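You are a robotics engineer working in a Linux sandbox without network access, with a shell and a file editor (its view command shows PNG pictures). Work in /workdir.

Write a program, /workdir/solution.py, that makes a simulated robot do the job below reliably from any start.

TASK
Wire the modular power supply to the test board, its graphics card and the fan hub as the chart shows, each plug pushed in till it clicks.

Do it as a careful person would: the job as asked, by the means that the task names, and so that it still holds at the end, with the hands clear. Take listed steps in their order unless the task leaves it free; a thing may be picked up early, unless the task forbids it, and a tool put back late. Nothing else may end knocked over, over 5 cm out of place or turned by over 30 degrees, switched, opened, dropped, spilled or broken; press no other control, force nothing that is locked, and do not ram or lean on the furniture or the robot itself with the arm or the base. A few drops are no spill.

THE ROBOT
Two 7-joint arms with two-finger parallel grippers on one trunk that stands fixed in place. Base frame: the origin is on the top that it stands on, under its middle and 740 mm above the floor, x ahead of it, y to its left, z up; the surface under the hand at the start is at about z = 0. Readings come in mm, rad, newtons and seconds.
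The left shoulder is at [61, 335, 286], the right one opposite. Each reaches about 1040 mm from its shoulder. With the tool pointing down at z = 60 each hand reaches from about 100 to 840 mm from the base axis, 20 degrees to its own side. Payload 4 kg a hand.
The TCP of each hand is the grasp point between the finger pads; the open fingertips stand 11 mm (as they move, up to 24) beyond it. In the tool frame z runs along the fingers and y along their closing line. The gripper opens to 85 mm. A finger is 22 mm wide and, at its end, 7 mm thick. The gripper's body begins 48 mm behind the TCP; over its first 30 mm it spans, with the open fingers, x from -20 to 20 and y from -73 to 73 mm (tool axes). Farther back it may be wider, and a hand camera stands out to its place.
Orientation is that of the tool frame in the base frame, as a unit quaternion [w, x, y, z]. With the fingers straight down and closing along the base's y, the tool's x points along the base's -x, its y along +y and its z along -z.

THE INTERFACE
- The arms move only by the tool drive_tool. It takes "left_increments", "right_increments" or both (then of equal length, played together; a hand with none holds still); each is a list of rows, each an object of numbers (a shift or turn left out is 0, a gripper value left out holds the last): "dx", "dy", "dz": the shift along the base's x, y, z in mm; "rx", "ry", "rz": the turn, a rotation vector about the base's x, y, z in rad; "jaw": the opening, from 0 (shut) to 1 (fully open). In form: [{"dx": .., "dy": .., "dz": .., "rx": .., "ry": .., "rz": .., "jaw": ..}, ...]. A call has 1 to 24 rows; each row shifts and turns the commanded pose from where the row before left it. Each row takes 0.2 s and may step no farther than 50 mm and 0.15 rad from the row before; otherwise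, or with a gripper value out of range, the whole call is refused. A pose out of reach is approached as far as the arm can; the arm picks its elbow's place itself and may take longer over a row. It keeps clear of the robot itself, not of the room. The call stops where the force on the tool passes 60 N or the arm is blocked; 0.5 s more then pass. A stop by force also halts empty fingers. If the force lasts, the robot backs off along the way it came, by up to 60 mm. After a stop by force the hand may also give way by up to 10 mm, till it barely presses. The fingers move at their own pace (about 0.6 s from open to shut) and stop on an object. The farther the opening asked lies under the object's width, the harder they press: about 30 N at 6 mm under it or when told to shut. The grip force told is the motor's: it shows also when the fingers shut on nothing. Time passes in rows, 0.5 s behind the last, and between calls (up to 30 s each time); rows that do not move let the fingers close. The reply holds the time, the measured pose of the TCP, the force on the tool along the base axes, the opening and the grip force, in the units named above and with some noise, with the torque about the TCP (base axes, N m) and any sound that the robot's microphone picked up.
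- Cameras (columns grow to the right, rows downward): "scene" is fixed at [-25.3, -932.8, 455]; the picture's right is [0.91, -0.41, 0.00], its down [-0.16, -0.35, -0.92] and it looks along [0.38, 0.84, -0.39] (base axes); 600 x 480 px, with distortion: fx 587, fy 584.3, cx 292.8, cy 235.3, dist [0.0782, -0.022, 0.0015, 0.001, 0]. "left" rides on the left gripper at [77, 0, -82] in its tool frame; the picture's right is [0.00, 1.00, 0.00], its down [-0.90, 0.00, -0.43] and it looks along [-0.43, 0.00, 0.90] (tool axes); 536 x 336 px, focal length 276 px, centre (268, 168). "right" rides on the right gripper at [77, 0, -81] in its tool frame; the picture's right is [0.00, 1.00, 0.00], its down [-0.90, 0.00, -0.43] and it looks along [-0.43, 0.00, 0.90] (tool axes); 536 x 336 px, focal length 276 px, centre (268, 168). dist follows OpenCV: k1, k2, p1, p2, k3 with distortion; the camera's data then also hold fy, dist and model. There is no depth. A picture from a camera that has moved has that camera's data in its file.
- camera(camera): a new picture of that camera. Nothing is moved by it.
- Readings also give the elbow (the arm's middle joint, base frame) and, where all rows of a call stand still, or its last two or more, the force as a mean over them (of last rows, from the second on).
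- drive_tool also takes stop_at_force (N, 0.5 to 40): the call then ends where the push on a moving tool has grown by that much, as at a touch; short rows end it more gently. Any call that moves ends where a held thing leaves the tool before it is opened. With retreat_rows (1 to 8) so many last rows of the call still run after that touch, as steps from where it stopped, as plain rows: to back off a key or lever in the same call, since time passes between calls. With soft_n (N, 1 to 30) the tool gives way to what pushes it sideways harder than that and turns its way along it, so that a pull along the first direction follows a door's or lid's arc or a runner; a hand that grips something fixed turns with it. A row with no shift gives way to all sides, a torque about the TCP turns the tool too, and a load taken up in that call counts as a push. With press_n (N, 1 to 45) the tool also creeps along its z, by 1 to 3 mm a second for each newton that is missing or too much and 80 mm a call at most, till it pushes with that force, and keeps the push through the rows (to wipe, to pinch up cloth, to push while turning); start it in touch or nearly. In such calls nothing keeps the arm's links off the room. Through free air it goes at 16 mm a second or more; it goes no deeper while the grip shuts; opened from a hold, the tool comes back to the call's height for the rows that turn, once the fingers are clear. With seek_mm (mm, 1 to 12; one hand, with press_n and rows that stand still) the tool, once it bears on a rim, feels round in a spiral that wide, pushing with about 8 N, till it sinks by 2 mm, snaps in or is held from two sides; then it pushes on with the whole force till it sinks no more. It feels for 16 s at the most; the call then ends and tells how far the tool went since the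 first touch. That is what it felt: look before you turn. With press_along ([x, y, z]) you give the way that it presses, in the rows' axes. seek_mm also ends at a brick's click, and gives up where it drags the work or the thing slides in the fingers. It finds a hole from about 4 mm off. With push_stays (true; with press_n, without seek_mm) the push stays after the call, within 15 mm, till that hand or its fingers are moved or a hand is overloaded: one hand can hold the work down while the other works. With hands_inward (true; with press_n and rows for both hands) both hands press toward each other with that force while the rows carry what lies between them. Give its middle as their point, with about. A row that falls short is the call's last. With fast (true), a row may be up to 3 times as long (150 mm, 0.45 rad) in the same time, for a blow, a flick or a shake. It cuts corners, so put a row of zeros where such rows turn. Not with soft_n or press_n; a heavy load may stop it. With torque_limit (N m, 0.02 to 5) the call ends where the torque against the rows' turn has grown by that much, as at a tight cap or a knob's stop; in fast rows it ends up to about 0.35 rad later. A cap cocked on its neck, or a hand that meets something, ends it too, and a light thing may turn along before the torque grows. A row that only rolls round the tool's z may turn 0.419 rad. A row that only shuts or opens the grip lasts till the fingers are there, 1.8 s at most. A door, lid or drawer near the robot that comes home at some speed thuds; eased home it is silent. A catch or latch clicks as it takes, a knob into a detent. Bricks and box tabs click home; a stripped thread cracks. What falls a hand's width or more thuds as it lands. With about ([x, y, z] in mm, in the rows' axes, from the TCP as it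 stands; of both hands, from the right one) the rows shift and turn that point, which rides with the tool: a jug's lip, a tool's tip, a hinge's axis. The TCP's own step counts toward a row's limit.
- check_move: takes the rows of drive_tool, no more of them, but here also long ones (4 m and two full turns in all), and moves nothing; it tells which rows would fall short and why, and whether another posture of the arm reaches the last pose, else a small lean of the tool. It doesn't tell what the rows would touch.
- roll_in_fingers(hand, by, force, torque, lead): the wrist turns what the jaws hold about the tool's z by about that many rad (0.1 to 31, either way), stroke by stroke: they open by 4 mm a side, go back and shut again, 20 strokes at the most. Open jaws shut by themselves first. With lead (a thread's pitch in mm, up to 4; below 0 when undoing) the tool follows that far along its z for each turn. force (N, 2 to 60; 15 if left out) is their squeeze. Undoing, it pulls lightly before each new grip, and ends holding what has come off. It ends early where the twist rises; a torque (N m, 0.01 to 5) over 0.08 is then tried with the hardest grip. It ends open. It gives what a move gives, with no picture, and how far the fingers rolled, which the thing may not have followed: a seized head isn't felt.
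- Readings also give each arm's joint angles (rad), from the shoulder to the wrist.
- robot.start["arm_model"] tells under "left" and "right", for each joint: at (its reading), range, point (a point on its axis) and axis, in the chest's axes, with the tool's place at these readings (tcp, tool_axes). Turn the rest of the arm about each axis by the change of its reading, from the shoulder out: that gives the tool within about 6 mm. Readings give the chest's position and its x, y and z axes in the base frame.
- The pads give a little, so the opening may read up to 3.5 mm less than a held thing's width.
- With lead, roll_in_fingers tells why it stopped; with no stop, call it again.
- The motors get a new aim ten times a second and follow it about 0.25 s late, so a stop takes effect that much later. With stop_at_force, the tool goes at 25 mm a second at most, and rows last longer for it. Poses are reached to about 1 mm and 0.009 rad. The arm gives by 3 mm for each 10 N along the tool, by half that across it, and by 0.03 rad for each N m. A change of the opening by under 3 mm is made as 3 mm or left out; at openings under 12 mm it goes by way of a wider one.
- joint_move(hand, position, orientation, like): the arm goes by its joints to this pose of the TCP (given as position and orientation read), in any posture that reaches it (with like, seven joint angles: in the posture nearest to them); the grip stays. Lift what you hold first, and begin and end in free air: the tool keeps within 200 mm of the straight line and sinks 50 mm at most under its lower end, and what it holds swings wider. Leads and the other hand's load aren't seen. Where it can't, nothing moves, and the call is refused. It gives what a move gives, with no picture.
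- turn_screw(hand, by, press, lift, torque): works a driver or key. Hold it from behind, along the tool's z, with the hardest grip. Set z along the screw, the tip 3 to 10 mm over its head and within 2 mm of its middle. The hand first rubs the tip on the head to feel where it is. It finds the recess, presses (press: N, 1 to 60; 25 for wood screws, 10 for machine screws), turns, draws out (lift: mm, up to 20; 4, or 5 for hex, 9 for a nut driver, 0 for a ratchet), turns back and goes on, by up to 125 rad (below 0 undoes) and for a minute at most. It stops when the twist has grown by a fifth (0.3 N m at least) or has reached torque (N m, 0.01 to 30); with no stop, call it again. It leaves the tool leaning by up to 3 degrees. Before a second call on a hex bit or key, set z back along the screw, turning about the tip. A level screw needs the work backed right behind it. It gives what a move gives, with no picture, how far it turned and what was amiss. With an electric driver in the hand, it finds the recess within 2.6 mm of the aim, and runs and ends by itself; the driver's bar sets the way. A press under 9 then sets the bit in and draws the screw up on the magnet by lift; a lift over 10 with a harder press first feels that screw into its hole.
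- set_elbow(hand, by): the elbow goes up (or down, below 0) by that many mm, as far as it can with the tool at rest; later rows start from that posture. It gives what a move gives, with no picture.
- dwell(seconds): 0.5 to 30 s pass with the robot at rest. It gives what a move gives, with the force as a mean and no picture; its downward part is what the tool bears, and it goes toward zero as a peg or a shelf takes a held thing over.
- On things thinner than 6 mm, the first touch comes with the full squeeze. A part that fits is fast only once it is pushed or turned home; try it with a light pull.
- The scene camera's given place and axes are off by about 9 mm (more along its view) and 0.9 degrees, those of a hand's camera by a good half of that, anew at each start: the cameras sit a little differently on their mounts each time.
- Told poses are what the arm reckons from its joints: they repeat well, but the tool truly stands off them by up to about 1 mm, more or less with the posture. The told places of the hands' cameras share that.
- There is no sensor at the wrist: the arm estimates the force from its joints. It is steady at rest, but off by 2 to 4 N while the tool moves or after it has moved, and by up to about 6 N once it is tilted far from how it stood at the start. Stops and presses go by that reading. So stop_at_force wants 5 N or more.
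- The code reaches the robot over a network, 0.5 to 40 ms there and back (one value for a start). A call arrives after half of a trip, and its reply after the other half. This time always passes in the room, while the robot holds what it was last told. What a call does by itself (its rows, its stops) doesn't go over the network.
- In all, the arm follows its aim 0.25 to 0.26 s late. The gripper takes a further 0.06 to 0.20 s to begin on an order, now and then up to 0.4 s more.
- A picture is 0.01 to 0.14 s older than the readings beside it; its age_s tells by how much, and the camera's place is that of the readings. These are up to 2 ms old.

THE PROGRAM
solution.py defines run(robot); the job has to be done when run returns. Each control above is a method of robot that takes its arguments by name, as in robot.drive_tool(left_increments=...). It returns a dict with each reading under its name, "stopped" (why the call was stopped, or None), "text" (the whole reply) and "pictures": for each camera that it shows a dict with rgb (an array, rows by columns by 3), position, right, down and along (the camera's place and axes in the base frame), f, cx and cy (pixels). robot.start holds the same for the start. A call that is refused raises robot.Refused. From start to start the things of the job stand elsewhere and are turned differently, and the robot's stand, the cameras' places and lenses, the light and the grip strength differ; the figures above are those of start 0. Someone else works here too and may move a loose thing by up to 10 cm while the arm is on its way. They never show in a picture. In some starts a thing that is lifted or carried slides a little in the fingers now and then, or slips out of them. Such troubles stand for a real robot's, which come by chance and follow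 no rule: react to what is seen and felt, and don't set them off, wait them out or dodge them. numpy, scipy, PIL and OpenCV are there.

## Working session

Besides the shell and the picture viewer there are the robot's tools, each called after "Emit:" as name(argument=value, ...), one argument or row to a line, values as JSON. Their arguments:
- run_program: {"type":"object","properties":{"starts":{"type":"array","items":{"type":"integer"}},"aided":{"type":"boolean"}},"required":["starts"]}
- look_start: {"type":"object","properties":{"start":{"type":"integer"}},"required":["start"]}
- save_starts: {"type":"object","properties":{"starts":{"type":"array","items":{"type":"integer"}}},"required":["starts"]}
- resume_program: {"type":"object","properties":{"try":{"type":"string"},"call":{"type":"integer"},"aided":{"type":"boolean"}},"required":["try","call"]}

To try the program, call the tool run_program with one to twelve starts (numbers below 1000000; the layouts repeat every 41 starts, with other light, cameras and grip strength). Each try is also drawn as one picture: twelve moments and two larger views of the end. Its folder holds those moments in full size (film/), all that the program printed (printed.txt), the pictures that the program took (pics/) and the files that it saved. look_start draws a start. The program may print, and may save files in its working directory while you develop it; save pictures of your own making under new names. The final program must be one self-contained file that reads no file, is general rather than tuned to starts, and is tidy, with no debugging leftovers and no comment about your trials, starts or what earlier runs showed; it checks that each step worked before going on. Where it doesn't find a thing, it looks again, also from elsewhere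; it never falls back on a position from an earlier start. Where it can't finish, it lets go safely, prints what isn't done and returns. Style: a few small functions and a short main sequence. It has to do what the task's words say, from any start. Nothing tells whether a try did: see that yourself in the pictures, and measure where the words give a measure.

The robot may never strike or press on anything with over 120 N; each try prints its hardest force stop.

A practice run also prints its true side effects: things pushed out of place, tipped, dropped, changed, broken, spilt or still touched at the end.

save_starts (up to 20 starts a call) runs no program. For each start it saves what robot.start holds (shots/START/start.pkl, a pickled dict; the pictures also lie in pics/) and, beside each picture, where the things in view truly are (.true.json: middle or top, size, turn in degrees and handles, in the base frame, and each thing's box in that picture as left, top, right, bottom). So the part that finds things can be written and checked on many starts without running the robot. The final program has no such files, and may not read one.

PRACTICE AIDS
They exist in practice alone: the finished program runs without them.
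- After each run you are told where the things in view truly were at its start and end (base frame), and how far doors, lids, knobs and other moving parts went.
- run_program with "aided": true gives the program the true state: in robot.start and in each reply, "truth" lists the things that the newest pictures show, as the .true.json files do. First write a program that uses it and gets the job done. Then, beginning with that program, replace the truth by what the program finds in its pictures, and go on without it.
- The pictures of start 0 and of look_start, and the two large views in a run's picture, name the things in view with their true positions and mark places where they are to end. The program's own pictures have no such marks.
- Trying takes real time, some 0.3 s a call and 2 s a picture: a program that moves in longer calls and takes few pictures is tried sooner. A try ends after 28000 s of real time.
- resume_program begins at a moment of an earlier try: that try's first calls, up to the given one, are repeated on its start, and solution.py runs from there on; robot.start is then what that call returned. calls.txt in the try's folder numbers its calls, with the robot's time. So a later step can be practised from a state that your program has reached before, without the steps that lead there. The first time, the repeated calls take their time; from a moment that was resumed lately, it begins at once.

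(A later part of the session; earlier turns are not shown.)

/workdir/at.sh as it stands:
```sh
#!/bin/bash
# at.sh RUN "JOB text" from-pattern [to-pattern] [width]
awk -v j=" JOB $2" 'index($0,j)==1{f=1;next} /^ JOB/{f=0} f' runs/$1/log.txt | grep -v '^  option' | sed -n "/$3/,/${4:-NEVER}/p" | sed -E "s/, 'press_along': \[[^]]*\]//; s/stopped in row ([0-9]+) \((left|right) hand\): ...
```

```bash
cd /workdir && ./at.sh 025_start41 "blue fan hub 0" "ready" "caught" 150; ./at.sh 025_start61 "red test board 0" "ready" "hop 0 1.8" 150;  ./at.sh 025_start58 "blue fan hub 0" "ready" "hop 0 0" 150 | head -12; ./at.sh 025_start78 "black test board 0" "ready" "wedge" 150
```

```text
ready blue [ 226.7 -193.2 57.4] [66 88 66] | truth-est [-0.8 0.4 -0.4] yaw 1.0 tilt 2 z [48.0,86.0]
#327 dr l 661.9 [231.8,-188.9,73.1] F [0.5,0.8,0.9] w 22.9 34.3 {saf: 20} {head pan,tilt: [-0.096,1.084]}
#328 dr l 664.0 [232.0,-188.9,69.2] F [2.1,0.3,2.5] w 22.9 35.2 {saf: 6} STOP8 touch{head pan,tilt: [-0.096,1.084]}
#329 dr l 665.9 [232.7,-188.2,68.4] F [0.3,5.2,12.1] w 22.9 34.8 {press_n: 12} {head pan,tilt: [-0.096,1.084]}
rim -4.7
#330 dr l 666.8 [232.2,-189.1,70.0] F [1.3,-0.3,0.7] w 22.9 34.6 {saf: 20} {head pan,tilt: [-0.096,1.084]}
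#331 dr l 667.5 [232.0,-192.5,71.4] F [0.9,0.6,0.8] w 22.9 35.3 {saf: 20} {head pan,tilt: [-0.096,1.084]}
#332 dr l 668.3 [232.1,-192.3,71.1] F [0.3,0.9,0.2] w 22.9 34.7 {saf: 20} {head pan,tilt: [-0.096,1.084]}
#333 dr l 670.2 [232.4,-192.9,59.9] F [0.0,2.1,12.2] w 22.9 34.6 {press_n: 12} {head pan,tilt: [-0.096,1.084]}
hop 0 0 8.5 [-0.2 0.3]
#334 dr l 671.5 [231.8,-192.1,71.0] F [1.2,0.0,-0.5] w 22.9 34.7 {saf: 20} {head pan,tilt: [-0.096,1.084]}
#335 dr l 672.2 [234.3,-193.3,70.8] F [1.2,-0.4,0.4] w 22.9 35.3 {saf: 20} {head pan,tilt: [-0.096,1.084]}
#336 dr l 673.0 [234.2,-193.1,70.6] F [0.6,0.9,-0.6] w 22.9 34.7 {saf: 20} {head pan,tilt: [-0.096,1.084]}
#337 dr l 674.9 [234.3,-192.8,64.0] F [0.9,3.4,11.4] w 22.9 34.7 {press_n: 12} {head pan,tilt: [-0.096,1.084]}
hop 0 1.8 4.4 [-0.1 2.2]
#338 dr l 676.9 [234.4,-193.3,63.8] F [0.1,2.3,19.8] w 22.9 35.0 {press_n: 20,soft_n: 3} {head pan,tilt: [-0.096,1.084]}
#339 dr l 678.8 [234.4,-193.3,63.8] F [0.2,2.5,26.0] w 22.9 34.6 {press_n: 26,soft_n: 3} {head pan,tilt: [-0.096,1.084]}
#340 dr l 680.8 [235.1,-193.3,63.6] F [1.5,1.7,29.9] w 22.9 34.7 {press_n: 31,soft_n: 3} {head pan,tilt: [-0.096,1.084]}
depth 0.0 False
#341 dr l 681.5 [235.0,-191.6,63.6] F [2.8,-2.3,10.1] w 22.9 34.8 {head pan,tilt: [-0.096,1.084]}
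#342 dr l 682.3 [234.3,-190.3,63.5] F [1.9,-0.8,3.5] w 22.9 35.2 {head pan,tilt: [-0.096,1.084]}
#343 dr l 683.4 [233.9,-187.2,63.7] F [1.0,-2.4,4.4] w 22.9 34.6 {head pan,tilt: [-0.096,1.084]}
#344 dr l 684.6 [234.3,-191.2,63.4] F [1.3,4.4,8.0] w 22.9 34.6 {head pan,tilt: [-0.096,1.084]}
#345 dr l 685.7 [234.1,-190.8,63.6] F [1.8,-1.6,4.7] w 22.9 34.4 {head pan,tilt: [-0.096,1.084]}
caught 4.0
ready red [299.7 11.5 148. ] [127 90 -52] | truth-est [-0.2 -0.6 -0. ] yaw 180.0 tilt 1 z [138.0,176.0]
#741 dr r 1418.9 [300.6,8.2,163.6] F [-0.4,2.5,0.5] w 14.4 36.8 {saf: 20} 
#742 dr r 1420.5 [301.7,9.0,160.8] F [-0.7,0.8,0.1] w 14.4 37.0 {saf: 6} STOP6 touch
#743 dr r 1422.4 [303.8,13.2,159.1] F [2.1,8.0,12.0] w 14.4 37.1 {press_n: 12} 
rim -5.1
#744 dr r 1423.2 [301.1,8.1,160.3] F [0.4,1.8,-0.7] w 14.4 36.6 {saf: 20} 
#745 dr r 1424.0 [301.6,8.7,168.3] F [-1.3,2.4,-1.7] w 14.4 37.1 {saf: 20} 
#746 dr r 1424.9 [299.9,12.8,161.6] F [-1.7,1.3,-1.4] w 14.4 36.6 {saf: 20} 
#747 dr r 1425.6 [301.0,12.8,161.3] F [-1.1,1.1,-1.2] w 14.4 36.9 {saf: 20} 
#748 dr r 1427.5 [300.8,12.3,149.0] F [-3.1,-0.9,11.5] w 14.4 36.6 {press_n: 12} 
hop 0 0 10.1 [0.5 0. ]
#749 dr r 1428.7 [301.2,12.2,163.3] F [-1.0,0.7,-0.5] w 14.4 36.8 {saf: 20} 
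#750 dr r 1429.4 [298.5,12.8,161.7] F [-1.7,0.7,-0.4] w 14.4 36.4 {saf: 20} 
#751 dr r 1430.1 [298.7,12.9,161.7] F [0.4,3.1,-0.6] w 14.4 37.0 {saf: 20} 
#752 dr r 1432.0 [298.9,12.7,154.3] F [-3.2,-1.4,11.4] w 14.4 36.7 {press_n: 12} 
hop 0 1.8 4.8 [-0. 2.1]
ready blue [ 277.6 -143.2 57.7] [110 89 111] | truth-est [-1.5 0.5 0.5] yaw -1.0 tilt 3 z [49.0,87.0]
#339 dr l 636.6 [276.9,-137.1,72.3] F [-0.7,-0.9,1.5] w 22.8 40.2 {saf: 20} 
#340 dr l 638.6 [277.6,-137.9,68.1] F [1.2,0.8,2.3] w 22.8 39.9 {saf: 6} STOP7 touch
#341 dr l 640.5 [278.3,-137.3,67.4] F [1.1,4.9,12.2] w 22.8 40.2 {press_n: 12} 
rim -3.9
#342 dr l 641.4 [276.8,-137.8,70.2] F [-0.4,-0.1,-0.3] w 22.8 39.8 {saf: 20} 
#343 dr l 642.1 [278.1,-142.0,69.5] F [-0.6,1.2,-1.9] w 22.8 39.7 {saf: 20} 
#344 dr l 642.9 [276.6,-142.3,70.3] F [0.4,1.3,-1.1] w 22.8 39.9 {saf: 20} 
#345 dr l 644.8 [276.4,-142.8,58.0] F [-1.0,2.6,12.3] w 22.8 39.6 {press_n: 12} 
hop 0 0 9.4 [-0.4 -0.8]
ready blue [ 277.1 -142.6 57.4] [-159 88 -158] | truth-est [-1.8 -0.6 -0.3] yaw 0.0 tilt 3 z [49.0,87.0]
#368 dr l 676.6 [276.2,-138.4,70.7] F [-0.5,-0.5,0.5] w 22.8 39.9 {saf: 20} 
ready black [296.4 -4.6 64.4] [-88 83 1] | truth-est [ 0.3 -0.3 -0.4] yaw -88.0 tilt 2 z [54.0,92.0]
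#160 dr l 287.9 [300.8,-14.1,75.0] F [0.9,-3.3,2.4] w 52.5 37.5 {saf: 20} 
#161 dr l 290.5 [301.4,-15.5,66.0] F [2.5,-2.7,1.9] w 52.5 37.6 {saf: 6} STOP10 touch
#162 dr l 292.4 [301.5,-15.4,66.0] F [0.5,-2.0,12.3] w 52.5 38.1 {press_n: 12} 
rim 0.4
#163 dr l 293.3 [301.8,-15.0,69.4] F [1.2,-3.3,1.5] w 52.5 37.8 {saf: 20} 
#164 dr l 294.1 [296.8,-14.4,68.8] F [1.9,-2.2,0.9] w 52.5 38.0 {saf: 20} 
#165 dr l 294.8 [296.8,-14.5,68.9] F [1.7,-2.1,0.7] w 52.5 37.5 {saf: 20} 
#166 dr l 296.7 [297.1,-15.3,63.7] F [1.3,-4.0,10.1] w 52.5 37.4 {press_n: 12} 
hop 0 0 2.3 [0.3 0.7]
#167 dr l 298.6 [297.4,-17.0,61.1] F [0.8,-3.5,20.9] w 52.5 37.9 {press_n: 20,soft_n: 3} 
#168 dr l 300.6 [297.5,-17.5,60.6] F [1.3,-2.7,26.4] w 52.5 38.2 {press_n: 26,soft_n: 3} 
#169 dr l 302.5 [297.1,-17.1,57.6] F [-1.1,-2.1,36.1] w 52.5 38.0 {press_n: 31,soft_n: 3} 
depth 8.4 False
#170 dr l 303.2 [297.2,-17.1,57.7] F [6.2,-6.6,1.1] w 52.5 38.3 
#171 dr l 303.9 [297.2,-17.0,58.0] F [2.4,-5.2,0.9] w 52.5 37.8 
#172 dr l 305.0 [297.5,-17.0,58.6] F [-5.3,-2.1,0.2] w 52.5 37.6 
#173 dr l 306.1 [296.6,-17.1,59.6] F [9.0,-7.3,0.3] w 52.5 37.3 
#174 dr l 307.3 [296.9,-17.2,59.4] F [2.8,-6.7,0.9] w 52.5 37.7 
caught 0.9
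#175 dr l 308.6 [296.8,-17.4,59.3] F [1.6,-1.6,1.3] w 66.5 0.0 
#176 dr l 310.0 [296.9,-10.3,79.5] F [2.2,-1.8,-0.3] w 66.5 0.0 {saf: 20} 
#177 dr l 311.1 [296.9,-10.4,79.4] F [1.5,-1.9,0.3] w 36.5 0.1 
#178 dr l 311.8 [297.2,-12.5,77.7] F [1.7,-2.2,0.2] w 36.5 0.2 {saf: 20} 
#179 dr l 313.9 [297.4,-11.9,66.6] F [2.8,-1.5,0.1] w 36.5 0.1 {saf: 6} 
#180 dr l 315.9 [296.4,-12.6,51.4] F [1.1,-0.7,17.6] w 36.8 0.9 {press_n: 20,soft_n: 3} 
wedge [12. 27.3] 0
```

```bash
cd /workdir; wc -l p*.py dbg.py; cat p1_head.py p2_arm.py
```

```text
   82 p1_head.py
  259 p2_arm.py
  190 p3_vision.py
   75 p4_things.py
  118 p5_cell.py
  117 p6_plugs.py
  279 p7_plan.py
  310 p8_act.py
   76 dbg.py
 1506 total
"""Wires the modular power supply to the test board, its graphics card and the fan hub.

Lengths are in mm. A plug's frame has x along its nose, z towards its latch and its origin on the front of its body.
A socket's frame is that of the plug seated in it.
"""
import itertools
from contextlib import suppress
from types import SimpleNamespace as Record

import cv2
import numpy as np
from numpy.linalg import inv, norm
from scipy.optimize import least_squares
from scipy.spatial.transform import Rotation as Rot

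random = np.random.default_rng(0)


class Trouble(Exception):
    """A step did not work out."""


# ---------------------------------------------------------------- geometry

def turn(axes, *degrees):
    angles = np.stack(np.broadcast_arrays(*degrees), -1)
    return Rot.from_euler(axes, angles.reshape(-1, len(axes)), degrees=True).as_matrix().reshape(*angles.shape[:-1], 3, 3)


def pose(place=(0, 0, 0), axes=np.eye(3)):
    place, axes = np.asarray(place, float), np.asarray(axes)
    T = np.zeros(np.broadcast_shapes(place.shape[:-1], axes.shape[:-2]) + (4, 4))
    T[..., :3, :3], T[..., :3, 3], T[..., 3, 3] = axes, place, 1
    return T


def apply(T, points):
    """Points (n, 3) carried by one pose or by a stack of poses."""
    points = np.asarray(points, float)
    return points @ np.swapaxes(T[..., :3, :3], -1, -2) + (T[..., :3, 3] if points.ndim == 1 else T[..., None, :3, 3])


def unit(v):
    return v / (norm(v, axis=-1, keepdims=True) + 1e-9)


def raised(T, by):
    return pose([0, 0, by]) @ T


def change(A, B):
    """Shift and rotation vector from pose A to pose B."""
    return B[:3, 3] - A[:3, 3], Rot.from_matrix(B[:3, :3] @ A[:3, :3].T).as_rotvec()


def between(*poses):
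    """Poses in short steps from the first pose (left out) through the others."""
    path = []
    for A, B in zip(poses, poses[1:]):
        move, spin = change(A, B)
        n = int(max(1, np.ceil(norm(move) / 130), np.ceil(norm(spin) / 0.6)))
        path += [pose(A[:3, 3] + move * k / n, Rot.from_rotvec(spin * k / n).as_matrix() @ A[:3, :3]) for k in range(1, n + 1)]
    return path


def box_gap(points, low, high):
    """Signed distance from points to a box."""
    out = np.maximum(low - points, points - high)
    return norm(np.maximum(out, 0), axis=-1) + np.minimum(out.max(-1), 0)


def angle(A, B):
    """The angles between the axes of poses, in rad."""
    return np.arccos(np.clip(((A[..., :3, :3] * B[..., :3, :3]).sum((-1, -2)) - 1) / 2, -1, 1))


def ahead(by):
    return pose([by, 0, 0])


def back(by):
    return pose([0, 0, -by])


# ---------------------------------------------------------------- arms

LIMITS = np.array([[-3.05, 3.05], [-2.19, 2.19], [-3.05, 3.05], [0.04, 2.53], [-3.05, 3.05], [-2.04, 2.04], [-3.05, 3.05]])
UPPER, FORE, HAND = 421.0, 314.5, 309.5
HAND_BALLS = np.array([[0, 0, -70, 25], [0, 48, -66, 20], [0, -48, -66, 20], [0, 32, -34, 17], [0, -32, -34, 17], [0, 0, -110, 40],
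                       [0, 0, -160, 46], [0, 0, -230, 46], [0, 0, -310, 55], [83, 0, -94, 20], [55, 25, -160, 22], [55, -25, -160, 22]], float)
RADII = np.r_[55, 55, 60, 70, 50, 45, HAND_BALLS[:, 3]]
BLOCKED = 100
OVER_LEADS = 190


def tip(width):
    """How far the fingertips stand beyond the TCP at an opening."""
    return 11.1 + 0.93 * (np.sqrt(57.15 ** 2 - (width / 2 - 4.8) ** 2) - 43)


def crowding(gaps, wanted):
    """A cost for gaps that are smaller than wanted, and a far higher one for overlaps."""
    return 6 * np.clip(1 - gaps / wanted, 0, 1) ** 2 + BLOCKED * (gaps < 0) * (1 - gaps / 20)


def behind(wrists):
    return np.maximum(60 - wrists[..., 0], 0) / 8


class Arm:
    def __init__(self, cell, name):
        self.cell, self.name = cell, name
        self.side = 1 if name == 'left' else -1
        self.shoulder = np.array([60., 330 * self.side, 286])
        self.signs = np.array([-self.side, 1, self.side, 1, self.side, 1, self.side])
        self.lens, self.tint, self.rest = inv(self.tool) @ told(cell.last['pictures'][name]), np.zeros(2), self.joints
        self.grip = None

    def read(self, what):
        return np.array(self.cell.last[f'{self.name}_{what}'], float)

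    @property
    def tool(self):
        return pose(self.read('position'), Rot.from_quat(np.roll(self.read('orientation'), -1)).as_matrix())

    @property
    def joints(self):
        return self.read('joint angles')

    @property
    def width(self):
        return float(self.read('width'))

    @property
    def fingers(self):
        return [(0, side * (self.width / 2 + 4), tip(self.width) - z) for side in (-1, 1) for z in (8, 30)]

    @property
    def force(self):
        return self.read('contact_force')

    @property
    def plug(self):
        return self.tool @ inv(self.grip.pose)

    @property
    def other(self):
        return self.cell.right if self.side > 0 else self.cell.left

    def forward(self, q):
        """Tool poses and the middles of the balls that stand for the arm, at joint angles (n, 7)."""
        q = np.atleast_2d(q) * self.signs
        upper = Rot.from_euler('ZYZ', q[:, :3]).as_matrix()
        fore = upper @ Rot.from_euler('Y', q[:, 3:4]).as_matrix()
        hand = fore @ Rot.from_euler('ZYZ', q[:, 4:]).as_matrix() * [-1, -1, 1]
        elbow = self.shoulder + UPPER * upper[:, :, 2]
        T = pose(elbow + FORE * fore[:, :, 2] + HAND * hand[:, :, 2], hand)
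        links = [self.shoulder + k * UPPER * upper[:, :, 2] for k in (0.3, 0.55, 0.8, 1)] + [elbow + k * FORE * fore[:, :, 2] for k in (0.3, 0.65)]
        return T, np.concatenate([np.stack(links, 1), apply(T, HAND_BALLS[:, :3])], 1)

    def postures(self, T):
        """Joint angles that put the tool at T, for many places of the elbow; stretched out where T is too far."""
        wrist = apply(T, [0, 0, -HAND])
        way, reach = unit(wrist - self.shoulder), np.clip(norm(wrist - self.shoulder), 150, UPPER + FORE - 0.01)
        near = (UPPER ** 2 - FORE ** 2 + reach ** 2) / (2 * reach)
        up, swing = unit([0, 0, 1.] - way * way[2]), np.radians(np.arange(-80, 81, 8))[:, None]
        elbow = near * way + np.sqrt(max(UPPER ** 2 - near ** 2, 1)) * (np.cos(swing) * up + np.sin(swing) * np.cross(way, up))
        upper, fore = unit(elbow), unit(reach * way - elbow)
        hinge = unit(np.cross(upper, fore))
        first = Rot.from_matrix(np.stack([np.cross(hinge, upper), hinge, upper], -1)).as_euler('ZYZ')
        last = Rot.from_matrix(np.stack([np.cross(hinge, fore), hinge, fore], 1) @ T[:3, :3] * [-1, -1, 1]).as_euler('ZYZ')
        bend = np.arccos(np.clip((upper * fore).sum(1), -1, 1))
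        both = lambda angles: (angles, angles * [1, -1, 1] + [np.pi, 0, np.pi])
        q = np.vstack([np.c_[a, bend, b] for a in both(first) for b in both(last)]) * self.signs
        return (q + np.pi) % (2 * np.pi) - np.pi

    def from_pedestal(self, points):
        return box_gap(points, self.shoulder - [20, 20, 286], self.shoulder + 20) - 45

    def room(self, points, others=None):
        """The distance from points to the things around and to the other arm (at joint angles `others`)."""
        (tool,), (balls,) = self.other.forward(self.other.joints if others is None else others)
        gaps = norm(points[..., None, :] - np.r_[balls, apply(tool, self.other.fingers)], axis=-1) - np.r_[RADII, [12] * 4]
        return np.min([self.cell.clearance(points), gaps.min(-1), self.other.from_pedestal(points)], 0)

    def cost(self, q, others=None):
        """How badly postures near the joints' limits and whatever the arm could touch."""
        balls = self.forward(q)[1]
        room = np.minimum(q - LIMITS[:, 0], LIMITS[:, 1] - q)
        cost = crowding(room - 0.06, 0.25).sum(1) + BLOCKED * (q[:, 3] < 0.3) + (707 - balls[:, 3, 2]) / 400 + behind(balls[:, 14])
        gaps = self.room(balls, others)
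        gaps[:, 5:] = np.minimum(gaps[:, 5:], self.from_pedestal(balls[:, 5:]) - 20)
        return cost + crowding(gaps - RADII, np.where(RADII > 44, 60, 20)).sum(1)

    def stretch(self, wrists):
        """A cost for places of the wrist that are too near the shoulder, too far from it or behind it."""
        return crowding(230 - np.abs(norm(wrists - self.shoulder, axis=-1) - 490), 60) + behind(wrists)

    def roughly(self, poses):
        """A quick stand-in for the cost of many tool poses that leaves the arm's postures out."""
        balls = apply(poses, HAND_BALLS[:, :3])
        way = balls[:, 8] - self.shoulder
        gaps = np.min([self.cell.clearance(balls), self.from_pedestal(balls) - 20, self.other.from_pedestal(balls)], 0)
        return (self.stretch(balls[:, 8]) + crowding(gaps - HAND_BALLS[:, 3], 20).sum(1)
                + 4 * np.clip(-(unit(unit(way) - [0, 0, 1.5]) * poses[:, :3, 2]).sum(1), 0, 1))

    def plan(self, path, start=None, others=(None,)):
        """The cheapest chain of postures along tool poses, running on from the joint angles `start` if given.

        `others` tells where the other arm stands at each pose; its last entry holds for the remaining ones."""
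        last, total, trail = (self.joints if start is None else start)[None], np.zeros(1), []
        for k, T in enumerate(path):
            q = self.postures(T)
            jump = np.abs(q[:, None] - last[None])
            swerve = jump[..., 1] * np.maximum(jump[..., 0], jump[..., 2]) + jump[..., 4] * jump[..., 5]
            rough = 20 * swerve ** 2 + BLOCKED * ((jump.max(2) > 1.3) | (swerve > 0.45))
            through = total + 0.3 * (jump ** 2).sum(2) + rough * (start is not None or k > 0)
            trail.append((q, through.argmin(1)))
            cost = self.cost(q, others[min(k, len(others) - 1)])
            total, last = through.min(1) + np.where(cost < BLOCKED, cost / np.sqrt(len(path)), cost), q
        k, chain = total.argmin(), []
        for q, back in reversed(trail):
            chain.insert(0, q[k])
            k = back[k]
        return total.min(), chain

    def move_joints(self, T, q):
        """Goes to a pose and posture close by, or else straight towards the pose. Tells whether the tool got there."""
        try:
            reply = self.cell.call('joint_move', hand=self.name, position=T[:3, 3].tolist(), like=q.tolist(),
                                   orientation=np.roll(Rot.from_matrix(T[:3, :3]).as_quat(), 1).tolist())
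        except Trouble:
            reply = self.shift(between(self.tool, T)[0], force=18)
        if reply['stopped']:
            raise Trouble(f'the {self.name} arm was stopped: {reply["stopped"]}')
        return norm(change(self.tool, T)[0]) < 20

    def follow(self, *goals, then=()):
        """Moves the tool along straight lines through the goals, in postures from which the poses `then` can follow."""
        path = between(self.tool, *goals)
        for k, T in enumerate(path):
            cost, chain = self.plan(path[k:] + list(then), self.joints)
            if cost >= BLOCKED or not self.move_joints(T, chain[0]):
                raise Trouble(f'no free way for the {self.name} arm')

    def above(self, q):
        """A posture near q with the hand drawn back and its fingers lifted over the leads."""
        (T,), _ = self.forward(q)
        lift = OVER_LEADS - apply(T, [0, 0, 24.])[2]
        near = self.postures(raised(T @ back(lift / 3), 0.75 * lift))
        return q if lift < 30 else near[np.argmin(norm(near - q, axis=1) + self.cost(near) / 20)]

    def way_to(self, q, detour):
        """Postures in short steps along a free way for the empty hand to the posture q. The search begins with a random detour of that size."""
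        def costs(postures):
            tools = self.forward(postures)[0]
            tips, astray = self.room(apply(tools, self.fingers)).min(1), np.maximum(tools[:, 2, 3] - 600, 0) + np.maximum(50 - tools[:, 0, 3], 0)
            return self.cost(postures) + 20 * np.clip(1 - tips / 110, 0, 2) ** 2 + BLOCKED * (tips < 16) + astray / 25
        way = np.array([self.joints, *np.linspace(self.above(self.joints), self.above(q), 3) + detour * random.normal(size=(3, 7)), q])
        ends, share = costs(way[[0, -1]]).max(), np.linspace(0, 1, 12)[1:, None, None]
        for tries, doubt in enumerate((0, 0.2, 0.4, 0.3, 0.15, 0.8, 0.5, 0.3, 0.2, 1.2, 0.8, 0.5, 0.3, 0.2, 0.1)):
            n = 50 if doubt else 1
            ways = way + random.normal(size=(n, 5, 7)) * np.linspace(0, doubt, n)[:, None, None] * [[0], [0.6], [1], [0.6], [0]]
            legs = np.diff(ways, axis=1)
            along = costs((ways[:, None, :-1] + legs[:, None] * share).reshape(-1, 7)).reshape(n, -1)
            best = np.argmin(along.mean(1) + along.max(1) / 4 + 2 * norm(legs, axis=2).sum(1))
            way = ways[best]
            if along[best].max() < ends + 3 + 3 * tries:
                return [step for a, b in itertools.pairwise(way) for step in np.linspace(a, b, int(np.abs(b - a).max() / 0.8) + 2)[1:]]
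        raise Trouble(f'no free way for the {self.name} arm')

    def reach(self, goal, q):
        """Brings the empty hand to a goal and posture. Where the arm does not go as planned, the way is planned anew."""
        for detour in (0, 0, 0.15, 0.3, 0.45):
            for step in self.way_to(q, detour):
                if min(np.abs(step - end).max() for end in (self.joints, q)) > 0.12:
                    if not self.move_joints(self.forward(step)[0][0], step) or np.abs(step - self.joints).max() > 0.45:
                        break
            else:
                if self.move_joints(goal, q):
                    return
        raise Trouble(f'the {self.name} arm did not get there')

    def withdraw(self):
        """Draws the open hand back and up from among the leads, giving way to any that catches on it."""
        self.shift(self.tool @ back(60), force=12)
        for _ in range(6):
            lift = OVER_LEADS - apply(self.tool, [0, 0, 24.])[2]
            if lift < 30 or not self.shift(raised(self.tool @ back(lift / 3), 0.75 * lift), force=12)['stopped']:
                break
            self.shift(pose(30 * unit(self.force * [1, 1, 0.3] + random.normal(size=3))) @ self.tool, force=12)

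    def retire(self):
        if np.abs(self.joints - self.rest).max() > 0.25:
            self.reach(self.forward(self.rest)[0][0], self.rest)

    def drive(self, rows, **options):
        return self.cell.call('drive_tool', **{self.name + '_increments': rows}, **options)

    def shift(self, goal, step=25., force=20):
        """A short straight move that ends early if it meets that force."""
        move, spin = change(self.tool, goal)
        n = int(np.clip(np.ceil(max(norm(move) / step, norm(spin) / 0.1)), 1, 24))
        return self.drive([dict(zip(('dx', 'dy', 'dz', 'rx', 'ry', 'rz'), (np.r_[move, spin] / n).tolist()))] * n, stop_at_force=force)

    def ease(self, goal):
        """Moves gently to a goal close by."""
        for force in (8, 14):
            if not self.shift(goal, 3, force)['stopped']:
                break
        if norm(change(self.tool, goal)[0]) > 3:
            raise Trouble(f'something is in the way of the {self.name} hand')

    def jaws(self, width):
        self.drive([{'jaw': float(np.clip(width / 85, 0, 1))}])
        return self.width

    def see(self):
        picture = self.cell.robot.camera(camera=self.name)['pictures'][self.name]
        return View(picture, self.tool @ self.lens, self.tint, self.cell.known())

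    def look(self, points, distance, way, unlike=()):
        """Takes a picture of one or more points from about that distance and direction, and from elsewhere than the views `unlike`."""
        n, way, points = 1500, unit(np.array(way, float)), np.atleast_2d(points)
        target = points.mean(0)
        ways = unit(way + random.normal(size=(n, 3)) * np.linspace(0, 0.7, n)[:, None])
        eyes = target + ways * distance * random.uniform(1, 1.4, (n, 1))
        right = unit(np.cross(random.normal(size=(n, 3)), ways))
        poses = pose(eyes, np.stack([right, np.cross(right, ways), -ways], -1) @ turn('x', -6)) @ inv(self.lens)
        costs = 10 * norm(ways - way, axis=1) + 10 * norm(eyes - target, axis=1) / distance + norm(poses - self.tool, axis=1)[:, :2].sum(1)
        costs += BLOCKED * (self.room(apply(poses, self.fingers)).min(1) < 45)
        costs += 30 * np.mean([self.cell.hidden(point, eyes, self.other) for point in points], 0)
        for view in unlike:
            costs += 20 * np.clip(1 - norm(ways - unit(view.camera[:3, 3] - target), axis=1) / 0.7, 0, 1)
        options = [(costs[k], poses[k], *self.plan([poses[k]])) for k in np.argsort(costs + self.roughly(poses))[:50]]
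        for cost, T, effort, (q,) in sorted(options, key=lambda option: option[0] + option[2])[:4]:
            if cost + effort < BLOCKED:
                with suppress(Trouble):
                    self.reach(T, q)
                    return self.see()
        raise Trouble(f'the {self.name} hand cannot look there')
```

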